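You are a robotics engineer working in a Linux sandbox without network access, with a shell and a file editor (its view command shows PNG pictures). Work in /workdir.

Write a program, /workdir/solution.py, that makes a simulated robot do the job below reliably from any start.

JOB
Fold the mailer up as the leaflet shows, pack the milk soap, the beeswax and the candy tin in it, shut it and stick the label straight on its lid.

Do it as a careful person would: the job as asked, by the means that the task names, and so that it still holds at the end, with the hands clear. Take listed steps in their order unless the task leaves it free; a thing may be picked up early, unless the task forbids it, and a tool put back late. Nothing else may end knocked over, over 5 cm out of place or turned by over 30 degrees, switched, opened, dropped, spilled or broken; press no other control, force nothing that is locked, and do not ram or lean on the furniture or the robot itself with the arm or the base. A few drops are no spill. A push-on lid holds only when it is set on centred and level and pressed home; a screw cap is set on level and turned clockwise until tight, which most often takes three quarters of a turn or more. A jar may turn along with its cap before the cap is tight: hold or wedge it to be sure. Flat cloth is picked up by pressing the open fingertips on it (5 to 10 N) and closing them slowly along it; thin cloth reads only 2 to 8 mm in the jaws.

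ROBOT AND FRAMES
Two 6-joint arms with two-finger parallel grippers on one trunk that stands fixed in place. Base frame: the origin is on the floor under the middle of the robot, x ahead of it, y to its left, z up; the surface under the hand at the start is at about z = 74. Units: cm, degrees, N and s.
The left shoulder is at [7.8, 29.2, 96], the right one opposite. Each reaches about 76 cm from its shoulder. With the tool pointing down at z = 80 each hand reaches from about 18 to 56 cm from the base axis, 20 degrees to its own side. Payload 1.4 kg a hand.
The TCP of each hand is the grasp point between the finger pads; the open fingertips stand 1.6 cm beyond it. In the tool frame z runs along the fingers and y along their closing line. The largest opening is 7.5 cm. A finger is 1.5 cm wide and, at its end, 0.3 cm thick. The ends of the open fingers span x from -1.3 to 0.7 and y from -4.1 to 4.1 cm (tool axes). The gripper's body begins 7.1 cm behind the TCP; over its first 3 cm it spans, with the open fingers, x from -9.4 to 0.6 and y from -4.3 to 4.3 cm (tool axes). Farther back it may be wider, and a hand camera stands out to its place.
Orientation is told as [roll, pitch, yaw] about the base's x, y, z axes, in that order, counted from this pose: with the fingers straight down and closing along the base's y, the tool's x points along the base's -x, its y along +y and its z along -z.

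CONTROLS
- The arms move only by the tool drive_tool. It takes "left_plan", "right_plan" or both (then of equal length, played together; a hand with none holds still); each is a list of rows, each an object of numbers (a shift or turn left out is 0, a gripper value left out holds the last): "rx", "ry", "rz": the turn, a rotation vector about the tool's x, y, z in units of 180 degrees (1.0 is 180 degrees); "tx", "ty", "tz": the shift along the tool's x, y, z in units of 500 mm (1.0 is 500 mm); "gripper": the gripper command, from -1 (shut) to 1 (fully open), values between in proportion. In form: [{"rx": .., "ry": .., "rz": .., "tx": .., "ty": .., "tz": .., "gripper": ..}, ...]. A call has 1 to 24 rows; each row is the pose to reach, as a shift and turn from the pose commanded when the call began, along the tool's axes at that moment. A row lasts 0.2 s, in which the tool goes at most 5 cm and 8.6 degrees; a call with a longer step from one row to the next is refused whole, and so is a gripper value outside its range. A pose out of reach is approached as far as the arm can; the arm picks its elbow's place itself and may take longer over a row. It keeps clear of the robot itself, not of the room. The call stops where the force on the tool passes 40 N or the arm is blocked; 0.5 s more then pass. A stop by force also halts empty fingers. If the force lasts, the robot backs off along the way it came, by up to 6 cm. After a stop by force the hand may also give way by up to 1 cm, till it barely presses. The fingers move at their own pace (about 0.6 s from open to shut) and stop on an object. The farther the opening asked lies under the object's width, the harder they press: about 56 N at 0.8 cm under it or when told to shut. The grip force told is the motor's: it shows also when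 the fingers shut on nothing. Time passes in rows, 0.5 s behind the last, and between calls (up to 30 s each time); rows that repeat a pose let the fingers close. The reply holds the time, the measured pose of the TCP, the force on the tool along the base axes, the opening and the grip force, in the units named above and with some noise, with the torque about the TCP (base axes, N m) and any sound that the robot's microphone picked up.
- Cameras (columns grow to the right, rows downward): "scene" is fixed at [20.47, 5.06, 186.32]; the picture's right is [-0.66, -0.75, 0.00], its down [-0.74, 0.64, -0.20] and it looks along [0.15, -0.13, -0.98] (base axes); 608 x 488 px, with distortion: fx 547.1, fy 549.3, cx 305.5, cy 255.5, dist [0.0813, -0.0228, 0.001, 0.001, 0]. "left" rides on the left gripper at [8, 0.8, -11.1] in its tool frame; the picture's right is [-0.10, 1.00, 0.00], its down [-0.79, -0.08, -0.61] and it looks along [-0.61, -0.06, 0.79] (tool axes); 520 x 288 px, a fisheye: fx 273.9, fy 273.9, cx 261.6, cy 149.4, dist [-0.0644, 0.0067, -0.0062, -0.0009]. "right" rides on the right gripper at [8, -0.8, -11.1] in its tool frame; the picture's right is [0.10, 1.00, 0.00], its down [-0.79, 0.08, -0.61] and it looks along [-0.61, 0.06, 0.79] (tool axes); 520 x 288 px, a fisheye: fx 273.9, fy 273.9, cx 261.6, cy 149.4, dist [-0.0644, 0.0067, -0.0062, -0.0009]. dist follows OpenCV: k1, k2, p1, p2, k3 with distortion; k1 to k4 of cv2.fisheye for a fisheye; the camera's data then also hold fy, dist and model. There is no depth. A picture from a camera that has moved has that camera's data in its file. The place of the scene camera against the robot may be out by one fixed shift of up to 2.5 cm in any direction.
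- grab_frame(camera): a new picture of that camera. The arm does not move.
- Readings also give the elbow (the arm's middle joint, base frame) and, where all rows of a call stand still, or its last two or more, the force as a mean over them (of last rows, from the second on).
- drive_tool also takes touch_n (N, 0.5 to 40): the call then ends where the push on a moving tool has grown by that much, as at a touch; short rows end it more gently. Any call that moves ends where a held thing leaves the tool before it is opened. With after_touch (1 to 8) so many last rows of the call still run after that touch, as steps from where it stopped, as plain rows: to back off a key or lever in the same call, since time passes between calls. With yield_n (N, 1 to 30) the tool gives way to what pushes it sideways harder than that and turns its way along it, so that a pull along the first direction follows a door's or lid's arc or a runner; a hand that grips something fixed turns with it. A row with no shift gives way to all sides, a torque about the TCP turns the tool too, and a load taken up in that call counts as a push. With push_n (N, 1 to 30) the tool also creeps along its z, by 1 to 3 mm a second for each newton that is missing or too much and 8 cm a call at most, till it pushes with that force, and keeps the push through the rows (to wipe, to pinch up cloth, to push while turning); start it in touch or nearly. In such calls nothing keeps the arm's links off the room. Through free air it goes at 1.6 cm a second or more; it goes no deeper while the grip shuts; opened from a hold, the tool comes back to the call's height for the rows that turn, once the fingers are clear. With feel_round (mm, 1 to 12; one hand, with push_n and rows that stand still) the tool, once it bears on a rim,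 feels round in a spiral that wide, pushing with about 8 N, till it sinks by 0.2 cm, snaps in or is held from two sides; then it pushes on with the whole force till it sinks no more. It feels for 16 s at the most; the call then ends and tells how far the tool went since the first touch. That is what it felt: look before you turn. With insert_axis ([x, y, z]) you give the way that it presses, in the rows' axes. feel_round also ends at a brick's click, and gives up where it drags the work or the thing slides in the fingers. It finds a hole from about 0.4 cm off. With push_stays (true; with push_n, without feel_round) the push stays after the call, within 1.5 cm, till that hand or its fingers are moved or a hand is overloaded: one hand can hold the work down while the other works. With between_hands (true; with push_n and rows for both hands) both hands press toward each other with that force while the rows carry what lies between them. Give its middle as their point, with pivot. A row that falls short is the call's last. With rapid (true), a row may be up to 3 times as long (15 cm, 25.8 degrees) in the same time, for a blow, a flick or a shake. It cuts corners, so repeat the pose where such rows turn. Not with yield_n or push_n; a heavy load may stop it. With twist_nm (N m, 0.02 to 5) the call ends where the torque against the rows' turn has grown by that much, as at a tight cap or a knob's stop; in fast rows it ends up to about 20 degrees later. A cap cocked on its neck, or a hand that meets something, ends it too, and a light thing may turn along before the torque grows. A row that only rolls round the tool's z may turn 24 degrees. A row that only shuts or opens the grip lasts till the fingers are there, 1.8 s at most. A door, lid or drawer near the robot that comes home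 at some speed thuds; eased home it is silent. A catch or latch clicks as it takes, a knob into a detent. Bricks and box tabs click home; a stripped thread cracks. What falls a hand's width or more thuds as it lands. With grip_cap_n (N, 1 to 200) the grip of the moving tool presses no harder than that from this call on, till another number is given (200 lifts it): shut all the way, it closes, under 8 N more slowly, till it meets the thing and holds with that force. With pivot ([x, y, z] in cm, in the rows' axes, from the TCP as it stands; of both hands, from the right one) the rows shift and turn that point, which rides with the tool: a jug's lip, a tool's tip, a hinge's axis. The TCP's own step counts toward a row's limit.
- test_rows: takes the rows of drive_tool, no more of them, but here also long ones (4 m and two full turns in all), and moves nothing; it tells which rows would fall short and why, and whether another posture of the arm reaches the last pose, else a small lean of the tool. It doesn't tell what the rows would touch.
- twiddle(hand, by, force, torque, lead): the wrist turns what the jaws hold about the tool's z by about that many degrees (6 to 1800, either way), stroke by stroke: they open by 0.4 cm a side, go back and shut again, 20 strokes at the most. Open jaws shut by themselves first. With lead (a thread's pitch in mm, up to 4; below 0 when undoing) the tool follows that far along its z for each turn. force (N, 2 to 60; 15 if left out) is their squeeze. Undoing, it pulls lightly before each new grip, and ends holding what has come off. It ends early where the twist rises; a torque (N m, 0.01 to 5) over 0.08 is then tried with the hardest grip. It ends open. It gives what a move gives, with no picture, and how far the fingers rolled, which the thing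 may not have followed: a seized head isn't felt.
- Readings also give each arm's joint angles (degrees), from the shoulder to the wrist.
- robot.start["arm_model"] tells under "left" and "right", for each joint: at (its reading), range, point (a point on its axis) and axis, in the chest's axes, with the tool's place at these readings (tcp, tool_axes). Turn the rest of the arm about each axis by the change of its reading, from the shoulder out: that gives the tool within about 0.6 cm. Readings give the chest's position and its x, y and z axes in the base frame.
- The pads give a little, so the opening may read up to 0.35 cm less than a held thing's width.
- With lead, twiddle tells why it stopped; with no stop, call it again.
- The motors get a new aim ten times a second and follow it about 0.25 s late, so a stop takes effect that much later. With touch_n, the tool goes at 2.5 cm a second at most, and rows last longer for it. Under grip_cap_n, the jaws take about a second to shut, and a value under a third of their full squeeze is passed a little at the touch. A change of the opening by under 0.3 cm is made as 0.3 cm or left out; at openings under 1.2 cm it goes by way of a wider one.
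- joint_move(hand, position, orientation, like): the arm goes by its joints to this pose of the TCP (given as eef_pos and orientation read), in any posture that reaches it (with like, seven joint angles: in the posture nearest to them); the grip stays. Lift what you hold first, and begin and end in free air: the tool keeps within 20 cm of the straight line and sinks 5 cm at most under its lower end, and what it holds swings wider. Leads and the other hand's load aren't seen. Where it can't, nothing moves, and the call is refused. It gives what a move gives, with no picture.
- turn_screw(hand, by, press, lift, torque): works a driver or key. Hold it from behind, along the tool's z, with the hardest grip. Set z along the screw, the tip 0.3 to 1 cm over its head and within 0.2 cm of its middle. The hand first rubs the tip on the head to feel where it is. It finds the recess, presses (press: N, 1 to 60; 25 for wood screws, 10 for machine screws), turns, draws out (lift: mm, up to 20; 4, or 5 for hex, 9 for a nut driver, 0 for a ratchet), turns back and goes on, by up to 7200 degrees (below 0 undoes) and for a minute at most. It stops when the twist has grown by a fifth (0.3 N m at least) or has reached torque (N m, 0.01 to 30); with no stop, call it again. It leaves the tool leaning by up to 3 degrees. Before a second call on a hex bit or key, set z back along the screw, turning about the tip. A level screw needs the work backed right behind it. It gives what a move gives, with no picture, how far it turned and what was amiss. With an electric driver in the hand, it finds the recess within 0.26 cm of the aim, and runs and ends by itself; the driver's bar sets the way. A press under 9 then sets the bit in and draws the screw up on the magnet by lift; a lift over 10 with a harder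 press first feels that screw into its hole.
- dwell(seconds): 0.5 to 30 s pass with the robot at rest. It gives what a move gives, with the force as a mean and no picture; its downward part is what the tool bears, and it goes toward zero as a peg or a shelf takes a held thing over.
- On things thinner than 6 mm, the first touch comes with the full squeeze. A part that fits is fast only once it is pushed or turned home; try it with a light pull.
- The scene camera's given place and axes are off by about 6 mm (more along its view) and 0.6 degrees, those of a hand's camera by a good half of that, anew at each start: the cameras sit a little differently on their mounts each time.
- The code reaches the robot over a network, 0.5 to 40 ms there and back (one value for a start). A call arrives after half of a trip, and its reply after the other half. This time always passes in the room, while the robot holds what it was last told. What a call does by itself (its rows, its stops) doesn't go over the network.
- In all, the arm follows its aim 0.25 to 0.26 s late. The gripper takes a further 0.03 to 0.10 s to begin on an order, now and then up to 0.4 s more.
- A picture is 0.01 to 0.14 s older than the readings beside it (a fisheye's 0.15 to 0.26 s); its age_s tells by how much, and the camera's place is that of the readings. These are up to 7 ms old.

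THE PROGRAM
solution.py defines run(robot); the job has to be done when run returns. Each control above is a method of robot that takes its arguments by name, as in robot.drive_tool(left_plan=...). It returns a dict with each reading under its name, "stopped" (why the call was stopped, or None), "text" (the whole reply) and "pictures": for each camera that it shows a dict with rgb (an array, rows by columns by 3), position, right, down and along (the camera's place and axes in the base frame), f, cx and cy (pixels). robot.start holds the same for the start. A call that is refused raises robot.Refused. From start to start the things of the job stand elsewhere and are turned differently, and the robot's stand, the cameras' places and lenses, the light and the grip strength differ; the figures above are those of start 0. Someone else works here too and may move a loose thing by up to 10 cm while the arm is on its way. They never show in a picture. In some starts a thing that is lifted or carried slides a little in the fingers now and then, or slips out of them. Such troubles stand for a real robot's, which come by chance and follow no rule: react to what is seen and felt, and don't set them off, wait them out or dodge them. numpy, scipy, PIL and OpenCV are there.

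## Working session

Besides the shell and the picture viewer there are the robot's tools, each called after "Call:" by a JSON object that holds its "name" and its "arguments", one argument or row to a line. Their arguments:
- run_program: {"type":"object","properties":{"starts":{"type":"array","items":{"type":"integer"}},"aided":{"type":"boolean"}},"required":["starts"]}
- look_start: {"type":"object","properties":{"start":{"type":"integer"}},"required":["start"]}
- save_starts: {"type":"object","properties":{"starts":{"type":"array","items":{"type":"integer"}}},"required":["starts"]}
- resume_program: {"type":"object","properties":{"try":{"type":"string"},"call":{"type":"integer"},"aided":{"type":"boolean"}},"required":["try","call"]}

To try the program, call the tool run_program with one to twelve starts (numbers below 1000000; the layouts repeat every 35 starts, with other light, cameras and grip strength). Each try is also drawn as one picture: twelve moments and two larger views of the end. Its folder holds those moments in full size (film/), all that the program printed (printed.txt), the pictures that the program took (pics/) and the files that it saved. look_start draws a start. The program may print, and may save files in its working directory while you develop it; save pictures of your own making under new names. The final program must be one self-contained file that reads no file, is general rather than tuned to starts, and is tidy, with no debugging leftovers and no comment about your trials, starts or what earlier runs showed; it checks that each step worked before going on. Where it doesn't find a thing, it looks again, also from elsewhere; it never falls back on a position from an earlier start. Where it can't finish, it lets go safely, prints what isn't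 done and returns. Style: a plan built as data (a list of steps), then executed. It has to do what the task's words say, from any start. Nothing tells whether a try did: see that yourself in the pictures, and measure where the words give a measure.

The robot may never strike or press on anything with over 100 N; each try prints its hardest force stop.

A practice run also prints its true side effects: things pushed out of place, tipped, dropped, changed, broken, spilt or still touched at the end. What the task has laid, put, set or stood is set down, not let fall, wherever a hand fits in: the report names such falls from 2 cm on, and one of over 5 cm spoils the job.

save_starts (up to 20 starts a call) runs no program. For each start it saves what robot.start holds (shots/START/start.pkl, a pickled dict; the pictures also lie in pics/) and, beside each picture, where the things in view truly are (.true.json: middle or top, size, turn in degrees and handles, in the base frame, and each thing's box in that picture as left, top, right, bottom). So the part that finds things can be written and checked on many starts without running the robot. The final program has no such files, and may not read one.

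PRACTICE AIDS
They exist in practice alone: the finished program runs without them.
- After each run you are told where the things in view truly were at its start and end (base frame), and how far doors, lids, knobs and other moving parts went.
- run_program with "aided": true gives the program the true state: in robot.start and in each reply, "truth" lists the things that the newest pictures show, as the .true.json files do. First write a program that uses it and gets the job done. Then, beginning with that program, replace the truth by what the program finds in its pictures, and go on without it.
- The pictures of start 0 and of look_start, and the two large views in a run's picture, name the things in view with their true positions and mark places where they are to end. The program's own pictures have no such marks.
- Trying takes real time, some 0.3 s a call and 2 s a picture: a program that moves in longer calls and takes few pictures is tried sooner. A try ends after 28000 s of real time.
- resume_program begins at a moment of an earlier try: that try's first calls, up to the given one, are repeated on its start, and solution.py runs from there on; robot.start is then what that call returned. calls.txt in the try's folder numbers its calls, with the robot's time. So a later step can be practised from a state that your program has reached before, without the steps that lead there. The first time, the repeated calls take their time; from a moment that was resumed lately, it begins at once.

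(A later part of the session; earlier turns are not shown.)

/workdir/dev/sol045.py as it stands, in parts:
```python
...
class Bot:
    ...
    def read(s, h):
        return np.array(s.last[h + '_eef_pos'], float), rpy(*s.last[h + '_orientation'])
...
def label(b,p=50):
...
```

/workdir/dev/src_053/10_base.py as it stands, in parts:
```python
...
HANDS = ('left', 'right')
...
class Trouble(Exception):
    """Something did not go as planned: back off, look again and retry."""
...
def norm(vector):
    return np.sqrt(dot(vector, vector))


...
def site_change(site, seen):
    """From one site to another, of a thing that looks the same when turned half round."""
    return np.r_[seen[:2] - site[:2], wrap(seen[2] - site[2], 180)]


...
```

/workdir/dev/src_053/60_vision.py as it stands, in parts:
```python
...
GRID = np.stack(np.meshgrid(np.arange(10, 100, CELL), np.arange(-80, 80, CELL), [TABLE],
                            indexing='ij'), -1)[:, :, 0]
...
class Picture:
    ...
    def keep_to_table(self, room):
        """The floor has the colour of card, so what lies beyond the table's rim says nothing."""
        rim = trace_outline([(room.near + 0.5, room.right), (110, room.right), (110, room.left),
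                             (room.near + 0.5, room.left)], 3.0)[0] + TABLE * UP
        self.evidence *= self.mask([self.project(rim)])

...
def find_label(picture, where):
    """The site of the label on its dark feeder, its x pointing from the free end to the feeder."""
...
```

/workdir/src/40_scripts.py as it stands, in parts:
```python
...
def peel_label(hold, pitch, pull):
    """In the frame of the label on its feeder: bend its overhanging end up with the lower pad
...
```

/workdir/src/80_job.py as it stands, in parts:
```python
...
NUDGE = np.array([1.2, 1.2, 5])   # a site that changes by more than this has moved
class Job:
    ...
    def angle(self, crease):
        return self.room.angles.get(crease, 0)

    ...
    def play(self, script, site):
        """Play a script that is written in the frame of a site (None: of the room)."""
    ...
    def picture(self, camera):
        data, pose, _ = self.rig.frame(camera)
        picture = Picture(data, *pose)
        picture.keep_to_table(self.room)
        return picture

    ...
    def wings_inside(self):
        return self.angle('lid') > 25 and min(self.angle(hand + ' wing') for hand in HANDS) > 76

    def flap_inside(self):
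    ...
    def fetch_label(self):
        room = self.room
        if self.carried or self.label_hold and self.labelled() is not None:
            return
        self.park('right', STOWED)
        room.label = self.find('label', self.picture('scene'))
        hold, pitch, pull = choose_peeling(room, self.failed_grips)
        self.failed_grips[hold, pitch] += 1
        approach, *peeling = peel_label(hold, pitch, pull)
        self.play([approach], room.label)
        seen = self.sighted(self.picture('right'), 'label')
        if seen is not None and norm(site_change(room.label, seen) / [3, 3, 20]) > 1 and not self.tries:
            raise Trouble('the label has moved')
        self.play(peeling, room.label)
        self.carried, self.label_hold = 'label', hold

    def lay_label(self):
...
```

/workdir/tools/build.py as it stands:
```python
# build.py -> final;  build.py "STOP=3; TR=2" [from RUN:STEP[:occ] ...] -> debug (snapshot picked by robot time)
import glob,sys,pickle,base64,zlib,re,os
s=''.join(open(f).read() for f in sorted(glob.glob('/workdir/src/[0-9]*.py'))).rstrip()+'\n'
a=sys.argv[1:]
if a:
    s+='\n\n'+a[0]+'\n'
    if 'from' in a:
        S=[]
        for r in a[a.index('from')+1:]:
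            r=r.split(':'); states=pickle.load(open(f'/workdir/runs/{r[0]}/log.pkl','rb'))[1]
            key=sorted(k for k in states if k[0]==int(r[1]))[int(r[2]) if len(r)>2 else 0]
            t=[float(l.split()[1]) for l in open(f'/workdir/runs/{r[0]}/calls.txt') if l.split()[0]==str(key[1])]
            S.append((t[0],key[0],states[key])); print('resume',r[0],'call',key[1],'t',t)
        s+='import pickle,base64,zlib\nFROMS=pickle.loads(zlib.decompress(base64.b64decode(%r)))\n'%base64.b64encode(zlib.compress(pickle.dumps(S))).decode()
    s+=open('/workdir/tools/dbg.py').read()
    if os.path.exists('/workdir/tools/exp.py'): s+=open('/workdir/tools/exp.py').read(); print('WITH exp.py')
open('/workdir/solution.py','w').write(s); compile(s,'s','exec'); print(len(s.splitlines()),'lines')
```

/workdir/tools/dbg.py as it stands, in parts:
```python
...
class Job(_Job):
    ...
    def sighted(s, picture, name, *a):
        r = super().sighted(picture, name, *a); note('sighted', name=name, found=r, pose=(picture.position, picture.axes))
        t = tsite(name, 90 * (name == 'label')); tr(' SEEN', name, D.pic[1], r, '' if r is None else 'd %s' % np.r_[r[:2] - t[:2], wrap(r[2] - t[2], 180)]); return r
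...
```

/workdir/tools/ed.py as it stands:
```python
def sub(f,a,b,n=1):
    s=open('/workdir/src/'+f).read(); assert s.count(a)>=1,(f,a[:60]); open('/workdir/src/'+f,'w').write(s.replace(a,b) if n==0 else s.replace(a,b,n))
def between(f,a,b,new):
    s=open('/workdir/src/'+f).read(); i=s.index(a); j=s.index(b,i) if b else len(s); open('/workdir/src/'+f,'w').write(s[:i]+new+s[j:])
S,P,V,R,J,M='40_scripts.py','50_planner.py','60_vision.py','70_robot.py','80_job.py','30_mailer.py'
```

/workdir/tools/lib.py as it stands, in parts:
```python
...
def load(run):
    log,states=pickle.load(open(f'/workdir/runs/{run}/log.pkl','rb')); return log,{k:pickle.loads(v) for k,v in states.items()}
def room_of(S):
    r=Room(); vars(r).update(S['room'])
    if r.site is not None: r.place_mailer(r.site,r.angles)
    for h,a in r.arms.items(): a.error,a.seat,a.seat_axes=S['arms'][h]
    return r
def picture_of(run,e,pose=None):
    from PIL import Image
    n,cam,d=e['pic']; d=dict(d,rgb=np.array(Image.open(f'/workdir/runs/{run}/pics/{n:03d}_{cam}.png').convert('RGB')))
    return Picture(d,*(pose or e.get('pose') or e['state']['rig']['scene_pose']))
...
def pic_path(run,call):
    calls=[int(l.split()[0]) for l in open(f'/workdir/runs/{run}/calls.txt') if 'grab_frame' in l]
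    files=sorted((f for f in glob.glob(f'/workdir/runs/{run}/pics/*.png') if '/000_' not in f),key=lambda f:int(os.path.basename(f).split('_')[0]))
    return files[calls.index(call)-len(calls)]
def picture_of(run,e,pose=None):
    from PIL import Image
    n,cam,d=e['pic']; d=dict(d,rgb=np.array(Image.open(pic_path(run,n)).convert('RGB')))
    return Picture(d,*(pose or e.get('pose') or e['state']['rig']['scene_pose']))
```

View /workdir/dev/v.jpg

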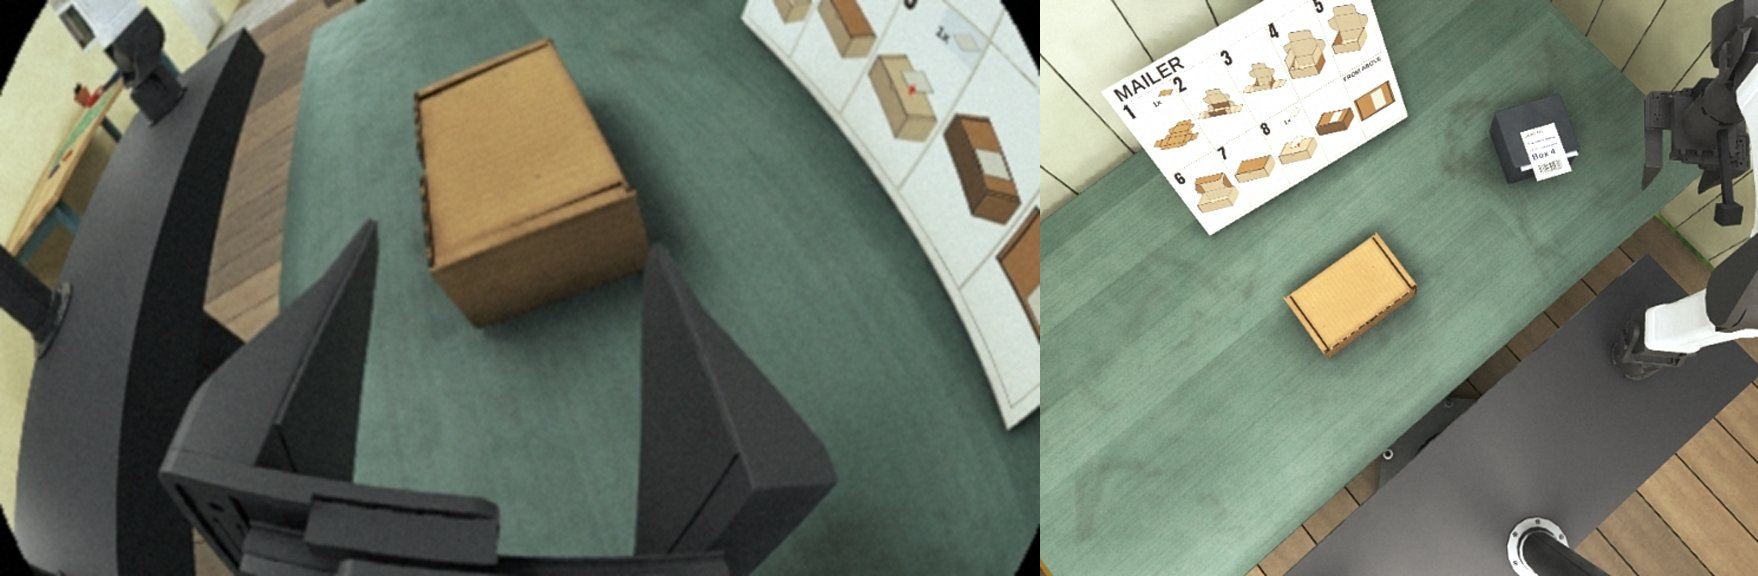

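```bash
cd /workdir; python3 - <<'E'
exec(open('/workdir/tools/ed.py').read())
sub(J,"""        return self.angle('lid') > 25 and min(self.angle(hand + ' wing') for hand in HANDS) > 76
""","""        \"\"\"A low lid hides the wings that are inside, and spreads those that are not.\"\"\"
        lid, wing = self.angle('lid'), min(self.angle(hand + ' wing') for hand in HANDS)
        return lid > 30 and wing > np.interp(lid, [40, 60], [74, 50])
""")
E
python3 tools/build.py "STOP=99; TR=2; TMAX=330" from 053_start0:25
```

```text
resume 053_start0 call 404 t [869.4]
2624 lines
```

Call:
{"name": "resume_program", "arguments": {
  "try": "053_start0",
  "call": 404,
  "aided": true
}}

```text
start 0: the program ran to its end; ended at 1090 s after 105 calls; force stops 0; side effects: none; picture: runs/058_start0/film.png
truly, at the start (base frame, cm): mailer middle [33.0, 0.0, 74.1], turned -77.0 degrees; milk soap middle [46.2, 25.9, 75.0], turned 151.0 degrees; mailer inside top [33.3, 0.1, 74.3], turned -77.0 degrees; beeswax middle [61.9, 18.4, 74.8], turned 33.0 degrees; candy tin middle [34.1, 38.8, 74.9], turned -42.0 degrees; label middle [40.0, -45.0, 81.5], turned -114.0 degrees; mailer front wall middle [24.3, -2.0, 74.1], turned to 0.0 degrees (shut 90.0, open 0.0); mailer right front ear middle [27.0, -13.2, 74.1], turned to -0.0 degrees (shut 90.0, open 0.0); mailer right outer wall middle [35.8, -12.2, 74.1], turned to -0.0 degrees (shut 90.0, open 0.0); mailer right wall top middle [36.6, -15.7, 74.1], turned to 0.0 degrees (shut 90.0, open 0.0); mailer left front ear middle [21.8, 9.2, 74.1], turned to -0.0 degrees (shut 90.0, open 0.0); mailer left inner wall middle [28.5, 19.2, 74.1], turned to 0.0 degrees (shut 90.0, open 0.0); mailer left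 wall top middle [29.3, 15.8, 74.1], turned to 0.0 degrees (shut 90.0, open 0.0); mailer left outer wall middle [30.1, 12.3, 74.1], turned to -0.0 degrees (shut 90.0, open 0.0); mailer back wall middle [41.6, 2.0, 74.1], turned to -0.0 degrees (shut 90.0, open 0.0); mailer right inner wall middle [37.4, -19.2, 74.1], turned to 0.0 degrees (shut 90.0, open 0.0)
truly, at the end (base frame, cm): mailer inside top [43.7, -4.5, 74.3], turned -93.0 degrees; label middle [43.5, -4.3, 80.6], turned -93.0 degrees; label feeder middle [43.5, -46.5, 77.7], turned -114.0 degrees; mailer right wall top middle [42.8, -13.5, 80.7], turned to 89.1 degrees (shut 90.0, open 0.0); mailer right outer wall middle [42.8, -13.9, 77.4], turned to 89.6 degrees (shut 90.0, open 0.0)
truly, parts that move: mailer front wall turns from 90 (shut) to 0 (open) degrees: 0 at the start, 0 to 90.3 on the way, 89.4 at the end; mailer right front ear turns from 90 (shut) to 0 (open) degrees: -0 at the start, -0 to -0 on the way, -0 at the end; mailer right outer wall turns from 90 (shut) to 0 (open) degrees: -0 at the start, -0 to 89.6 on the way, 89.6 at the end; mailer right wall top turns from 90 (shut) to 0 (open) degrees: 0 at the start, 0 to 89.1 on the way, 89.1 at the end; mailer left front ear turns from 90 (shut) to 0 (open) degrees: -0 at the start, -0 to -0 on the way, -0 at the end; mailer left inner wall turns from 90 (shut) to 0 (open) degrees: 0 at the start, 0 to 90.6 on the way, 88.8 at the end; mailer left wall top turns from 90 (shut) to 0 (open) degrees: 0 at the start, 0 to 91.6 on the way, 91.3 at the end; mailer left outer wall turns from 90 (shut) to 0 (open) degrees: -0 at the start, -0 to 90.4 on the way, 89.6 at the end
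Trouble in "peel the label off": the label has moved
 985 #462 TROUBLE the label has moved | M[43.4 -4.4 -3. ] t0 Lw 88 lid 91 Rw 89 tuck 88
The label lies 0.3 cm off the middle of the lid, turned by 0 degrees.
The mailer is folded, packed, shut and labelled.
1090 #509 END M[43.3 -4.5 -3. ] t0 Lw 88 lid 92 Rw 89 tuck 88 milk soap inM [ 0.  -4.6  1.3] yaw 1 tilt 0 beeswax inM [-0.   6.1  1.1] yaw -6 tilt 0 candy tin inM [-0.6  1.2  1.2] yaw 55 tilt 0 label inM [0.2 0.2 6.6] yaw 0 tilt 2
```

```bash
cd /workdir; sed -n '/STEP 26/,$p' runs/058_start0/trace.txt | cut -c1-220
```

```text
 973 #456 STEP 26 peel the label off
 975 #457    travel r [  7.9 -51.9  99. ] | M[43.4 -4.4 -3. ] t0 Lw 88 lid 91 Rw 89 tuck 88
 975 #458  SEEN label scene [ 40.4 -44.9 -24. ] d [0.4 0.1 0. ]
 975 #458  PEEL (-10, -1) (28, 4)
 984 #460    travel r [ 33.6 -40.4  84.7] | M[43.4 -4.4 -3. ] t0 Lw 88 lid 91 Rw 89 tuck 88
 985 #462  SEEN label right [ 51.5 -31.2 -98. ] d [ 11.5  13.8 -74. ]
 985 #462 TROUBLE the label has moved | M[43.4 -4.4 -3. ] t0 Lw 88 lid 91 Rw 89 tuck 88
 986 #464    r [ -8.  -36.8  10.7] err[-0.3 -0.1 -0.2] F[ 0 -1 -1] w5.11 g0 | M[43.4 -4.4 -3. ] t0 Lw 88 lid 91 Rw 89 tuck 88 
 988 #465    r [-12.5 -34.   14.5] err[ 0.  -0.1  0.2] F[ 1 -1  0] w5.11 g0 | M[43.4 -4.4 -3. ] t0 Lw 88 lid 91 Rw 89 tuck 88 
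 994 #467    travel r [ 21.6 -45.6  99. ] | M[43.4 -4.4 -3. ] t0 Lw 88 lid 91 Rw 89 tuck 88
 998 #470    travel l [ 0.3 51.3 99. ] | M[43.4 -4.4 -3. ] t0 Lw 88 lid 91 Rw 89 tuck 88
 998 #471  LOOK [43.9 -4.3 -3.6]  | d [ 0.5  0.1 -0.6] M[43.4 -4.4 -3. ] t0 Lw 88 lid 91 Rw 89 tuck 88
 998 #471 STEP 26 peel the label off
1000 #472    travel r [  7.9 -51.9  99. ] | M[43.4 -4.4 -3. ] t0 Lw 88 lid 91 Rw 89 tuck 88
1000 #473  SEEN label scene [ 40.3 -44.9 -24.5] d [ 0.3  0.1 -0.5]
1000 #473  PEEL (-20, -1) (20, 4)
1008 #475    travel r [ 33.9 -39.1  84.1] | M[43.4 -4.4 -3. ] t0 Lw 88 lid 91 Rw 89 tuck 88
1009 #477  SEEN label right [ 39.8 -43.5 237.5] d [-0.2  1.5 81.5]
1012 #478    r [ -4.2 -39.    6.2] err[-0.1 -0.  -0.1] F[-1  1  1] w3.91 g0 | M[43.4 -4.4 -3. ] t0 Lw 88 lid 91 Rw 89 tuck 88 
1014 #479    r [ -3.7 -39.2   8.3] err[-0.2  0.1 -0.3] F[0 1 1] w1.39 g0 | M[43.4 -4.4 -3. ] t0 Lw 88 lid 91 Rw 89 tuck 88 
1016 #480    r [ -3.7 -39.2   8.3] err[-0.1  0.   0. ] F[0 0 2] w0.02 g56 | M[43.4 -4.4 -3. ] t0 Lw 88 lid 91 Rw 89 tuck 88 
1019 #481    r [ -7.9 -37.6  16.3] err[-0.  0.  0.] F[ 0 -1 -2] w0.02 g56 | M[43.4 -4.4 -3. ] t0 Lw 88 lid 91 Rw 89 tuck 88 
1019 #481 STEP 27 lay the label on the lid
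1022 #482    travel r [42.  -3.6 88.2] | M[43.4 -4.4 -3. ] t0 Lw 88 lid 91 Rw 89 tuck 88
1022 #483  LABEL [0. 0. 0.] expected [ 0.6  0.  12.3] label inM [ 0.5  0.1 11.9] yaw 0 tilt 38
1025 #484    r [-3.1  0.5  7.7] err[0.1 0.2 0.1] F[1 0 1] w0.02 g56 | M[43.3 -4.4 -3. ] t0 Lw 88 lid 91 Rw 89 tuck 88 
1034 #486    travel l [46.9 -4.5 83.6] | M[43.3 -4.4 -3. ] t0 Lw 88 lid 91 Rw 89 tuck 88
1035 #487    l [ 3.  -0.   7.6] err[-0.1 -0.1 -0. ] F[ 2 -1  1] w0.0 g43 | M[43.2 -4.4 -3. ] t0 Lw 88 lid 91 Rw 89 tuck 88 
1036 #488    l [ 3.  -0.   6.6] err[-0.1 -0.2  0.5] F[-3  2  8] w0.0 g43 | M[43.2 -4.4 -3. ] t0 Lw 88 lid 91 Rw 89 tuck 88 
1038 #489    r [-3.1  0.5  7.7] err[ 0.  -0.  -0.3] F[ 1  0 -1] w1.32 g0 | M[43.2 -4.4 -3. ] t0 Lw 88 lid 91 Rw 89 tuck 88 
1040 #490    r [-7.6  0.5  7.7] err[-0.2 -0.2 -0.2] F[0 3 0] w1.32 g0 | M[43.2 -4.4 -3. ] t0 Lw 88 lid 91 Rw 89 tuck 88 
1041 #491    r [-9.1  0.5 11.7] err[-0.2  0.  -0.2] F[ 0  0 -1] w1.32 g0 | M[43.2 -4.4 -3. ] t0 Lw 88 lid 91 Rw 89 tuck 88 
1048 #493    travel r [ 21.6 -45.6  99. ] | M[43.2 -4.4 -3. ] t0 Lw 88 lid 91 Rw 89 tuck 88
1049 #494    l [ 3.  -0.   8.6] err[-0.6  0.  -0.9] F[-1  0 -2] w0.0 g43 | M[43.2 -4.4 -3. ] t0 Lw 88 lid 91 Rw 89 tuck 88 
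1056 #496    travel l [21.6 45.6 99. ] | M[43.2 -4.4 -3. ] t0 Lw 88 lid 91 Rw 89 tuck 88
1056 #497  LOOK [43.8 -4.3 -3.5]  | d [ 0.6  0.1 -0.5] M[43.2 -4.4 -3. ] t0 Lw 88 lid 91 Rw 89 tuck 88
1056 #497  LABEL [ 0.2  0.1 -0.5] expected [0.  0.  6.6] label inM [0.2 0.2 6.6] yaw 0 tilt 2
1056 #497 STEP 28 press the label down
1063 #499    travel l [45.8 -4.4 83.1] | M[43.2 -4.4 -3. ] t0 Lw 88 lid 91 Rw 89 tuck 88
1066 #500    l [ 2.  -2.2  7.9] err[-0.4  0.2 -0.5] F[ 0  0 -2] w3.46 g0 | M[43.2 -4.4 -3. ] t0 Lw 88 lid 91 Rw 89 tuck 88 
1070 #501    l [2.  0.  7.9] err[-0.4  0.3 -0.4] F[ 0 -1 -1] w3.46 g0 | M[43.3 -4.5 -3. ] t0 Lw 88 lid 91 Rw 89 tuck 88 
1073 #502    l [2.  2.2 7.9] err[ 0.   0.2 -0.2] F[ 2  0 -1] w3.46 g0 | M[43.3 -4.5 -3. ] t0 Lw 88 lid 92 Rw 89 tuck 88 
1077 #503    l [-2.  -2.2  7.9] err[-0.3  0.1 -0.5] F[ 0  1 -1] w3.46 g0 | M[43.3 -4.5 -3. ] t0 Lw 88 lid 92 Rw 89 tuck 88 
1080 #504    l [-2.  -0.   7.9] err[-0.1 -0.  -0.2] F[ 2 -1 -2] w3.46 g0 | M[43.3 -4.5 -3. ] t0 Lw 88 lid 92 Rw 89 tuck 88 
1083 #505    l [-2.   2.2  7.9] err[-0.3  0.2 -0.5] F[ 0  0 -2] w3.46 g0 | M[43.3 -4.5 -3. ] t0 Lw 88 lid 92 Rw 89 tuck 88 
1084 #506    l [-2.   2.2 10.6] err[-0.  -0.   0.1] F[ 4  0 -1] w3.46 g0 | M[43.3 -4.5 -3. ] t0 Lw 88 lid 92 Rw 89 tuck 88 
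1090 #508    travel l [21.6 45.6 99. ] | M[43.3 -4.5 -3. ] t0 Lw 88 lid 92 Rw 89 tuck 88
1090 #509  LOOK [43.8 -4.3 -3.7]  | d [ 0.5  0.2 -0.7] M[43.3 -4.5 -3. ] t0 Lw 88 lid 92 Rw 89 tuck 88
1090 #509  LABEL [0.2 0.1 0. ] expected [0.  0.  6.6] label inM [0.2 0.2 6.6] yaw 0 tilt 2
1090 #509 END M[43.3 -4.5 -3. ] t0 Lw 88 lid 92 Rw 89 tuck 88 milk soap inM [ 0.  -4.6  1.3] yaw 1 tilt 0 beeswax inM [-0.   6.1  1.1] yaw -6 tilt 0 candy tin inM [-0.6  1.2  1.2] yaw 55 tilt 0 label inM [0.2 0.2 6.6] ya
```

View /workdir/runs/058_start0/film.png

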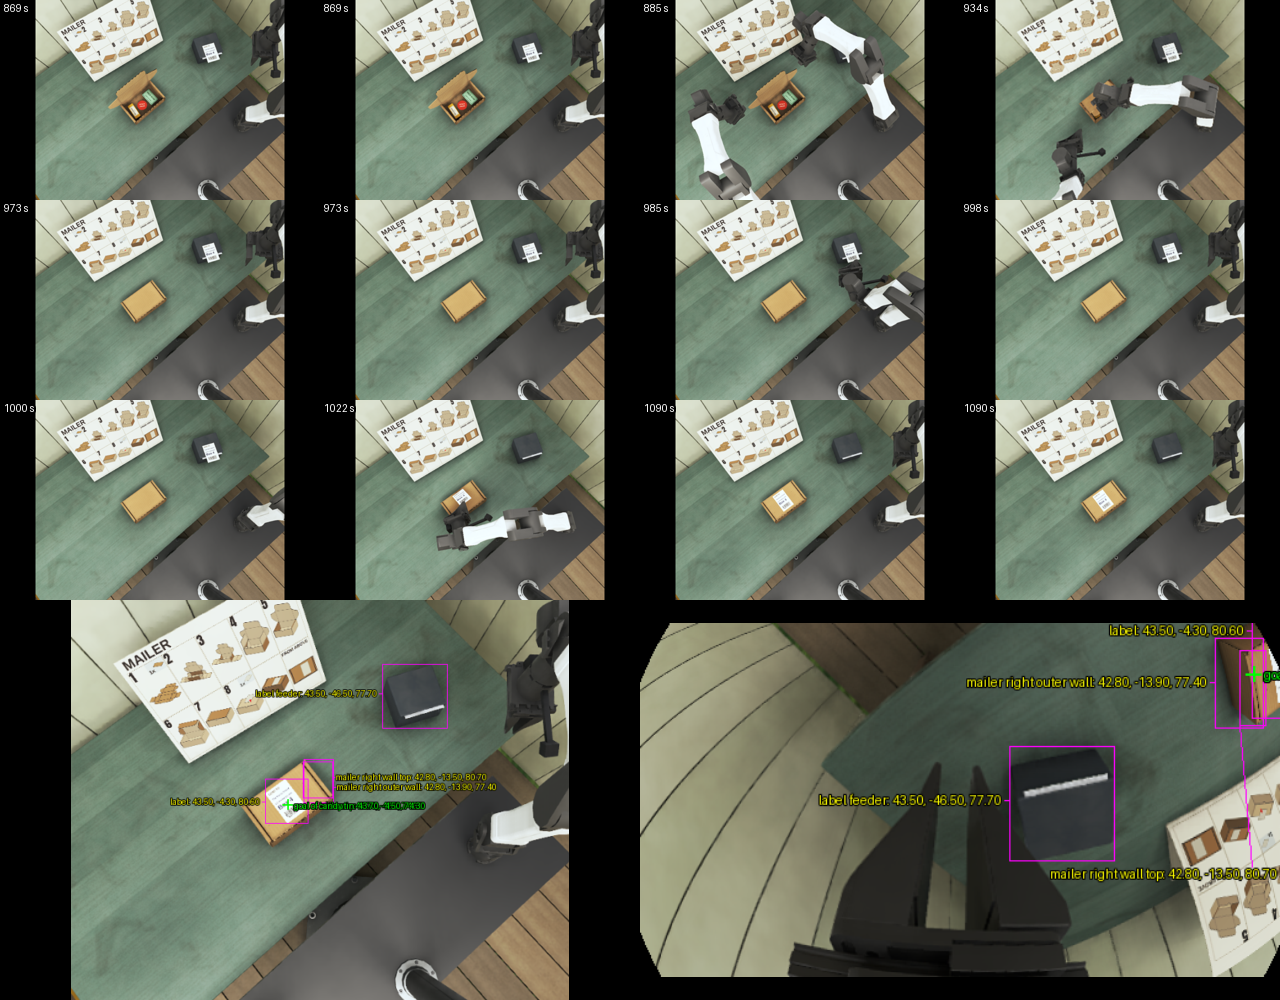

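```bash
cd /workdir; python3 - <<'E'
exec(open('/workdir/tools/lib.py').read())
run='058_start0'
log,_=load(run)
print(open(f'runs/{run}/calls.txt').read()[-10:])
import glob
print(sorted(glob.glob(f'runs/{run}/pics/*.png')))
ims=[]
for e in log:
    if e['kind']=='sighted' and e['pic'][1]=='right':
        ims.append(cv2.imread(pic_path(run,e['pic'][0])))
sc=cv2.imread(pic_path(run,463))
cv2.imwrite('dev/v.jpg',np.concatenate([np.concatenate(ims,0),cv2.resize(sc,None,fx=576/488,fy=576/488)],1),[1,85])
e=[e for e in log if e['kind']=='sighted'][0]
e2=dict(e,pic=(463,'scene',e['pic'][2]))
P=picture_of(run,e2); r=room_of(e['state']); P.keep_to_table(r)
print(find_label(P,np.ones(GRID.shape[:2],bool)&(norm(GRID[...,:2]-r.label[:2])<16)), r.label)
E
```

```text
rab_frame

['runs/058_start0/pics/453_scene.png', 'runs/058_start0/pics/455_scene.png', 'runs/058_start0/pics/460_scene.png', 'runs/058_start0/pics/503_right.png', 'runs/058_start0/pics/505_scene.png', 'runs/058_start0/pics/506_scene.png', 'runs/058_start0/pics/508_scene.png', 'runs/058_start0/pics/512_right.png', 'runs/058_start0/pics/513_scene.png', 'runs/058_start0/pics/521_scene.png', 'runs/058_start0/pics/523_scene.png', 'runs/058_start0/pics/527_right.png', 'runs/058_start0/pics/533_scene.png', 'runs/058_start0/pics/547_scene.png', 'runs/058_start0/pics/559_scene.png']
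[ 40.3 -44.9 155. ] [ 40.35 -44.9  -24.  ]
```

View /workdir/dev/v.jpg

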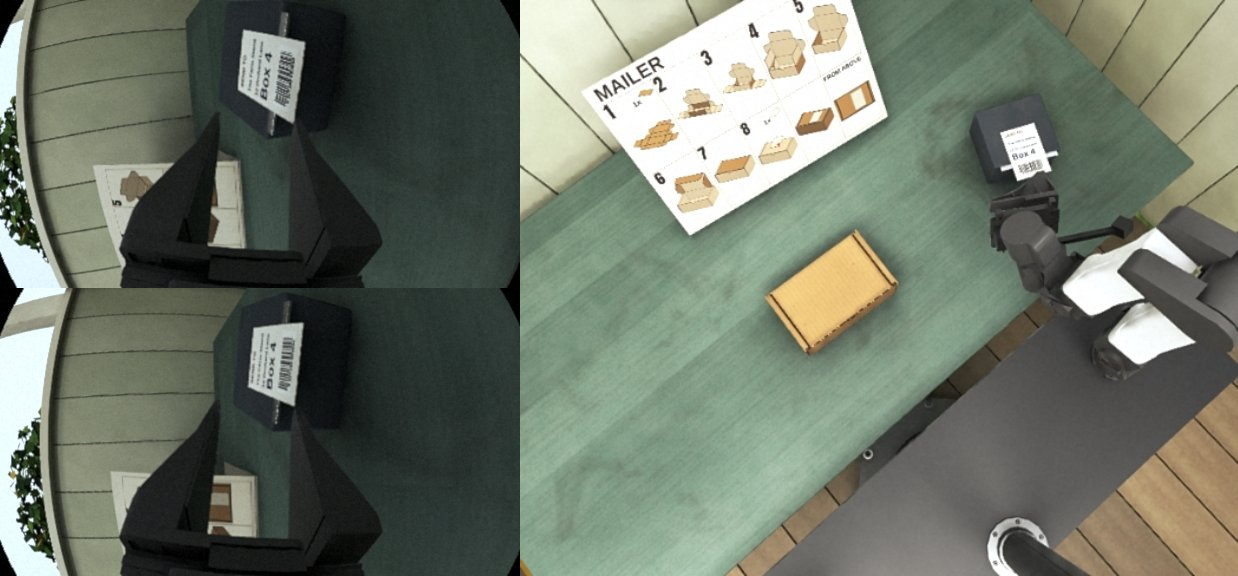

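```bash
cd /workdir; python3 - <<'E'
exec(open('/workdir/tools/ed.py').read())
sub(J,"""        self.failed_grips[hold, pitch] += 1
        approach, *peeling = peel_label(hold, pitch, pull)
        self.play([approach], room.label)
        seen = self.sighted(self.picture('right'), 'label')
        if seen is not None and norm(site_change(room.label, seen) / [3, 3, 20]) > 1 and not self.tries:
            raise Trouble('the label has moved')
""","""        approach, *peeling = peel_label(hold, pitch, pull)
        self.failed_grips[hold, pitch] += 1
        self.play([approach], room.label)
        seen = self.sighted(self.picture('scene'), 'label')
        if seen is not None and norm(site_change(room.label, seen) / NUDGE) > 1 + 2 * self.tries:
            self.failed_grips[hold, pitch] -= 1
            raise Trouble('the label has moved')
""")
E
mkdir -p dev/src_059; cp src/*.py dev/src_059/
python3 tools/build.py "STOP=99; TR=4; TMAX=1600"
```

```text
2623 lines
```

Call:
{"name": "run_program", "arguments": {
  "starts": [24,25,26,27,28,29,30,31,32,33,34,7],
  "aided": true
}}

```text
start 24: the program ran to its end; ended at 1202 s after 522 calls; force stops 0; side effects: none; picture: runs/059_start24/film.png
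truly, at the start (base frame, cm): mailer middle [42.2, -6.4, 74.1], turned -120.0 degrees; milk soap middle [41.9, 23.9, 75.0], turned -129.0 degrees; mailer inside top [42.6, -6.6, 74.3], turned -120.0 degrees; beeswax middle [64.5, 6.3, 74.8], turned -111.0 degrees; candy tin middle [57.8, 31.2, 74.9], turned -178.0 degrees; label middle [67.6, -49.9, 81.5], turned -63.0 degrees; mailer left front ear middle [40.4, 8.0, 74.1], turned to -0.0 degrees (shut 90.0, open 0.0); mailer front wall middle [34.5, -1.9, 74.1], turned to 0.0 degrees (shut 90.0, open 0.0); mailer right front ear middle [28.9, -11.9, 74.1], turned to -0.0 degrees (shut 90.0, open 0.0); mailer right wall top middle [34.1, -20.4, 74.1], turned to 0.0 degrees (shut 90.0, open 0.0); mailer right outer wall middle [35.9, -17.3, 74.1], turned to -0.0 degrees (shut 90.0, open 0.0); mailer right inner wall middle [32.3, -23.4, 74.1], turned to 0.0 degrees (shut 90.0, open 0.0); mailer left outer wall middle [48.5, 4.5, 74.1], turned to -0.0 degrees (shut 90.0, open 0.0); mailer left wall top middle [50.3, 7.6, 74.1], turned to 0.0 degrees (shut 90.0, open 0.0); mailer right back ear middle [44.0, -20.7, 74.1], turned to 0.0 degrees (shut 90.0, open 0.0); mailer left inner wall middle [52.1, 10.7, 74.1], turned to 0.0 degrees (shut 90.0, open 0.0)
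truly, at the end (base frame, cm): mailer inside top [45.7, 0.8, 74.3], turned -90.0 degrees; candy tin middle [45.4, 1.1, 75.2], turned 173.0 degrees; label middle [46.4, 0.4, 80.6], turned -91.0 degrees
truly, parts that move: mailer left front ear turns from 90 (shut) to 0 (open) degrees: -0 at the start, -21.5 to 159.7 on the way, 89.5 at the end; mailer front wall turns from 90 (shut) to 0 (open) degrees: 0 at the start, 0 to 144.4 on the way, 89.4 at the end; mailer right front ear turns from 90 (shut) to 0 (open) degrees: -0 at the start, -21.5 to 162.6 on the way, 89.5 at the end; mailer right wall top turns from 90 (shut) to 0 (open) degrees: 0 at the start, 0 to 97 on the way, 88.8 at the end; mailer right outer wall turns from 90 (shut) to 0 (open) degrees: -0 at the start, -0 to 90.4 on the way, 89.6 at the end; mailer right inner wall turns from 90 (shut) to 0 (open) degrees: 0 at the start, 0 to 111.6 on the way, 90.6 at the end; mailer left outer wall turns from 90 (shut) to 0 (open) degrees: -0 at the start, -0 to 90.4 on the way, 89.6 at the end; mailer left wall top turns from 90 (shut) to 0 (open) degrees: 0 at the start, 0 to 98.3 on the way, 92.2 at the end
Trouble in "turn the blank across the table": the left hand is 0.0 cm open
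 161 #69 TROUBLE the left hand is 0.0 cm open | M[ 38.4  -6.6 -15. ] t0 
The label lies 1.1 cm off the middle of the lid, turned by 0 degrees.
The mailer is folded, packed, shut and labelled.
1202 #522 END M[45.4  0.8 -1. ] t0 Lw 89 lid 92 Rw 89 tuck 88 milk soap inM [ 1.1 -4.5  1.3] yaw 2 tilt 0 beeswax inM [0.4 5.2 1.1] yaw -5 tilt 0 candy tin inM [-0.   0.3  1.2] yaw -6 tilt 0 label inM [ 1.  -0.4  6.6] yaw 0 tilt 2

start 25: the program ran to its end; ended at 1266 s after 561 calls; force stops 0; side effects: none; picture: runs/059_start25/film.png
truly, at the start (base frame, cm): mailer middle [28.1, 2.4, 74.1], turned -104.0 degrees; milk soap middle [57.2, 26.2, 75.0], turned -44.0 degrees; mailer inside top [28.5, 2.3, 74.3], turned -104.0 degrees; beeswax middle [46.1, 21.4, 74.8], turned -34.0 degrees; candy tin middle [30.2, 34.5, 74.9], turned 52.0 degrees; label middle [47.6, -45.4, 81.5], turned -64.0 degrees; mailer right outer wall middle [25.1, -9.8, 74.1], turned to -0.0 degrees (shut 90.0, open 0.0); mailer right wall top middle [24.3, -13.3, 74.1], turned to 0.0 degrees (shut 90.0, open 0.0); mailer right back ear middle [33.9, -10.9, 74.1], turned to 0.0 degrees (shut 90.0, open 0.0); mailer right front ear middle [16.9, -6.7, 74.1], turned to -0.0 degrees (shut 90.0, open 0.0); mailer back wall middle [36.8, 0.2, 74.1], turned to -0.0 degrees (shut 90.0, open 0.0); mailer front wall middle [19.5, 4.5, 74.1], turned to 0.0 degrees (shut 90.0, open 0.0); mailer right inner wall middle [23.4, -16.7, 74.1], turned to 0.0 degrees (shut 90.0, open 0.0); mailer right lid wing middle [42.7, -12.1, 74.1], turned to 0.0 degrees (shut 90.0, open 0.0); mailer lid middle [45.3, -1.9, 74.1], turned to -0.0 degrees (shut 90.0, open 0.0); mailer left outer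 wall middle [31.2, 14.6, 74.1], turned to -0.0 degrees (shut 90.0, open 0.0)
truly, at the end (base frame, cm): mailer inside top [44.9, -1.6, 74.3], turned -90.0 degrees; candy tin middle [44.1, -0.5, 75.2], turned -23.0 degrees; label middle [45.2, -1.7, 80.6], turned -89.0 degrees; label feeder middle [50.6, -43.6, 77.7], turned -65.0 degrees
truly, parts that move: mailer right outer wall turns from 90 (shut) to 0 (open) degrees: -0 at the start, -0 to 90.4 on the way, 89.6 at the end; mailer right wall top turns from 90 (shut) to 0 (open) degrees: 0 at the start, 0 to 92.3 on the way, 88.8 at the end; mailer right back ear turns from 90 (shut) to 0 (open) degrees: 0 at the start, -24.2 to 150.8 on the way, 89.5 at the end; mailer right front ear turns from 90 (shut) to 0 (open) degrees: -0 at the start, -25.5 to 161.3 on the way, 89.5 at the end; mailer back wall turns from 90 (shut) to 0 (open) degrees: -0 at the start, -0 to 145.2 on the way, 90.9 at the end; mailer front wall turns from 90 (shut) to 0 (open) degrees: 0 at the start, 0 to 145.7 on the way, 89.4 at the end; mailer right inner wall turns from 90 (shut) to 0 (open) degrees: 0 at the start, 0 to 110.7 on the way, 90.6 at the end; mailer right lid wing turns from 90 (shut) to 0 (open) degrees: 0 at the start, 0 to 94.8 on the way, 89.1 at the end
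Trouble in "lift the back wall": stopped in row 9 (right hand): the arm was blocked; the commanded pose is now the measured one
 435 #171 TROUBLE stopped in row 9 (right hand): the arm was blocked; the commanded pose is now the measured one | M[39.  15.4 91. ] t0 front 19
Trouble in "lift the back wall": stopped in row 9 (right hand): the arm was blocked; the commanded pose is now the measured one
 460 #185 TROUBLE stopped in row 9 (right hand): the arm was blocked; the commanded pose is now the measured one | M[39.  15.1 91. ] t0 front 18
Trouble in "lay the label on the lid": the label is not in the fingers
1155 #512 TROUBLE the label is not in the fingers | M[44.7 -1.5  0. ] t0 Lw 89 lid 91 Rw 89 tuck 88
The label lies 0.9 cm off the middle of the lid, turned by 2 degrees.
The mailer is folded, packed, shut and labelled.
1266 #561 END M[44.7 -1.5  0. ] t0 Lw 89 lid 92 Rw 89 tuck 88 milk soap inM [ 1.2 -4.5  1.3] yaw 5 tilt 0 beeswax inM [0.3 5.9 1.1] yaw -5 tilt 0 candy tin inM [-0.6  1.   1.2] yaw -23 tilt 0 label inM [ 0.5 -0.2  6.6] yaw 1 tilt 2

start 26: the program ran to its end; ended at 1519 s after 691 calls; force stops 1, the hardest at 40 N; side effects: none; picture: runs/059_start26/film.png
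truly, at the start (base frame, cm): mailer middle [44.8, 2.5, 74.1], turned -100.0 degrees; milk soap middle [60.1, 26.2, 75.0], turned -104.0 degrees; mailer inside top [45.2, 2.4, 74.3], turned -100.0 degrees; beeswax middle [64.6, 44.0, 74.8], turned -61.0 degrees; candy tin middle [74.5, 20.2, 74.9], turned -51.0 degrees; label middle [51.4, -34.4, 81.5], turned -83.0 degrees; mailer right front ear middle [34.2, -7.3, 74.1], turned to -0.0 degrees (shut 90.0, open 0.0); mailer front wall middle [36.1, 4.0, 74.1], turned to -0.0 degrees (shut 90.0, open 0.0); mailer right outer wall middle [42.6, -9.9, 74.1], turned to -0.0 degrees (shut 90.0, open 0.0); mailer right wall top middle [42.0, -13.4, 74.1], turned to 0.0 degrees (shut 90.0, open 0.0); mailer right inner wall middle [41.4, -16.9, 74.1], turned to 0.0 degrees (shut 90.0, open 0.0); mailer left front ear middle [38.2, 15.3, 74.1], turned to -0.0 degrees (shut 90.0, open 0.0); mailer right back ear middle [51.4, -10.4, 74.1], turned to 0.0 degrees (shut 90.0, open 0.0); mailer back wall middle [53.6, 0.9, 74.1], turned to -0.0 degrees (shut 90.0, open 0.0); mailer left outer wall middle [47.1, 14.9, 74.1], turned to -0.0 degrees (shut 90.0, open 0.0); mailer left wall top middle [47.7, 18.4, 74.1], turned to 0.0 degrees (shut 90.0, open 0.0)
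truly, at the end (base frame, cm): mailer middle [46.5, -5.1, 74.1], turned -83.0 degrees; milk soap middle [43.6, 48.8, 75.0], turned -152.0 degrees; mailer inside top [46.9, -5.0, 74.3], turned -83.0 degrees; beeswax middle [64.6, 44.0, 74.8], turned -61.0 degrees; candy tin middle [54.8, 48.6, 74.9], turned -37.0 degrees; label middle [51.4, -34.4, 81.5], turned -83.0 degrees; label feeder middle [55.1, -33.9, 77.7], turned -83.0 degrees
truly, parts that move: mailer right front ear turns from 90 (shut) to 0 (open) degrees: -0 at the start, -27.9 to 161.4 on the way, 89.5 at the end; mailer front wall turns from 90 (shut) to 0 (open) degrees: -0 at the start, -0 to 146.6 on the way, 90 at the end; mailer right outer wall turns from 90 (shut) to 0 (open) degrees: -0 at the start, -0 to 90.4 on the way, 89.6 at the end; mailer right wall top turns from 90 (shut) to 0 (open) degrees: 0 at the start, 0 to 97.8 on the way, 88.3 at the end; mailer right inner wall turns from 90 (shut) to 0 (open) degrees: 0 at the start, 0 to 111.6 on the way, 91 at the end; mailer left front ear turns from 90 (shut) to 0 (open) degrees: -0 at the start, -27.9 to 161.1 on the way, 89.5 at the end; mailer right back ear turns from 90 (shut) to 0 (open) degrees: 0 at the start, -27.9 to 153.4 on the way, 89.5 at the end; mailer back wall turns from 90 (shut) to 0 (open) degrees: -0 at the start, -0 to 147 on the way, 89.8 at the end
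Trouble in "click the right wall home": the right wall did not click
 721 #302 TROUBLE the right wall did not click | M[43.9  8.9 -6. ] t0 back 85 front 90 Lbe -13 Lfe -12 Rbe 90 Rfe 90 Ri 109 Ro 90 Rt 70
Trouble in "roll the left wall over the ears": the left outer stands at only 76 degrees
 890 #382 TROUBLE the left outer stands at only 76 degrees | M[47.8 -5.4  6. ] t0 back 89 front 90 Lbe 90 Lfe 90 Li 100 Lo 90 Lt 80 Rbe 90 Rfe 90 Ri 91 Ro 90 Rt 88
Trouble in "click the left wall home": the left wall did not click
 980 #429 TROUBLE the left wall did not click | M[47.5 -5.4  6. ] t0 back 89 front 90 Lbe 90 Lfe 90 Li 90 Lo 90 Lt 89 Rbe 90 Rfe 90 Ri 91 Ro 90 Rt 88
Trouble in "roll the left wall over the ears": the left outer stands at only 76 degrees
1070 #473 TROUBLE the left outer stands at only 76 degrees | M[47.5 -5.3  7. ] t0 back 90 front 90 Lbe 90 Lfe 90 Li 96 Lo 90 Lt 84 Rbe 90 Rfe 90 Ri 91 Ro 90 Rt 88
Trouble in "click the left wall home": the left wall did not click
1239 #553 TROUBLE the left wall did not click | M[47.2 -5.4  6. ] t0 back 90 front 90 Lbe 90 Lfe 90 Li 91 Lo 90 Lt 89 Rbe 90 Rfe 90 Ri 91 Ro 90 Rt 88
Trouble in "click the left wall home": the left wall did not click
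1401 #630 TROUBLE the left wall did not click | M[46.9 -5.4  6. ] t0 back 90 front 90 Lbe 90 Lfe 90 Li 91 Lo 90 Lt 88 Rbe 90 Rfe 90 Ri 91 Ro 90 Rt 88
Trouble in "click the left wall home": stopped in row 3 (left hand): the force on the tool passed its limit at 40 N (the readings are from after the stop); the commanded pose is now the measured one
1511 #685 TROUBLE stopped in row 3 (left hand): the force on the tool passed its limit at 40 N (the readings are from after the stop); the commanded pose is now the measured one | M[46.6 -5.   6. ] t0 back 90 front 90 Lbe 90 Lfe 90 Li 96 Lo 90 Lt 84 Rbe 90 Rfe 90 Ri 91 Ro 90 Rt 88
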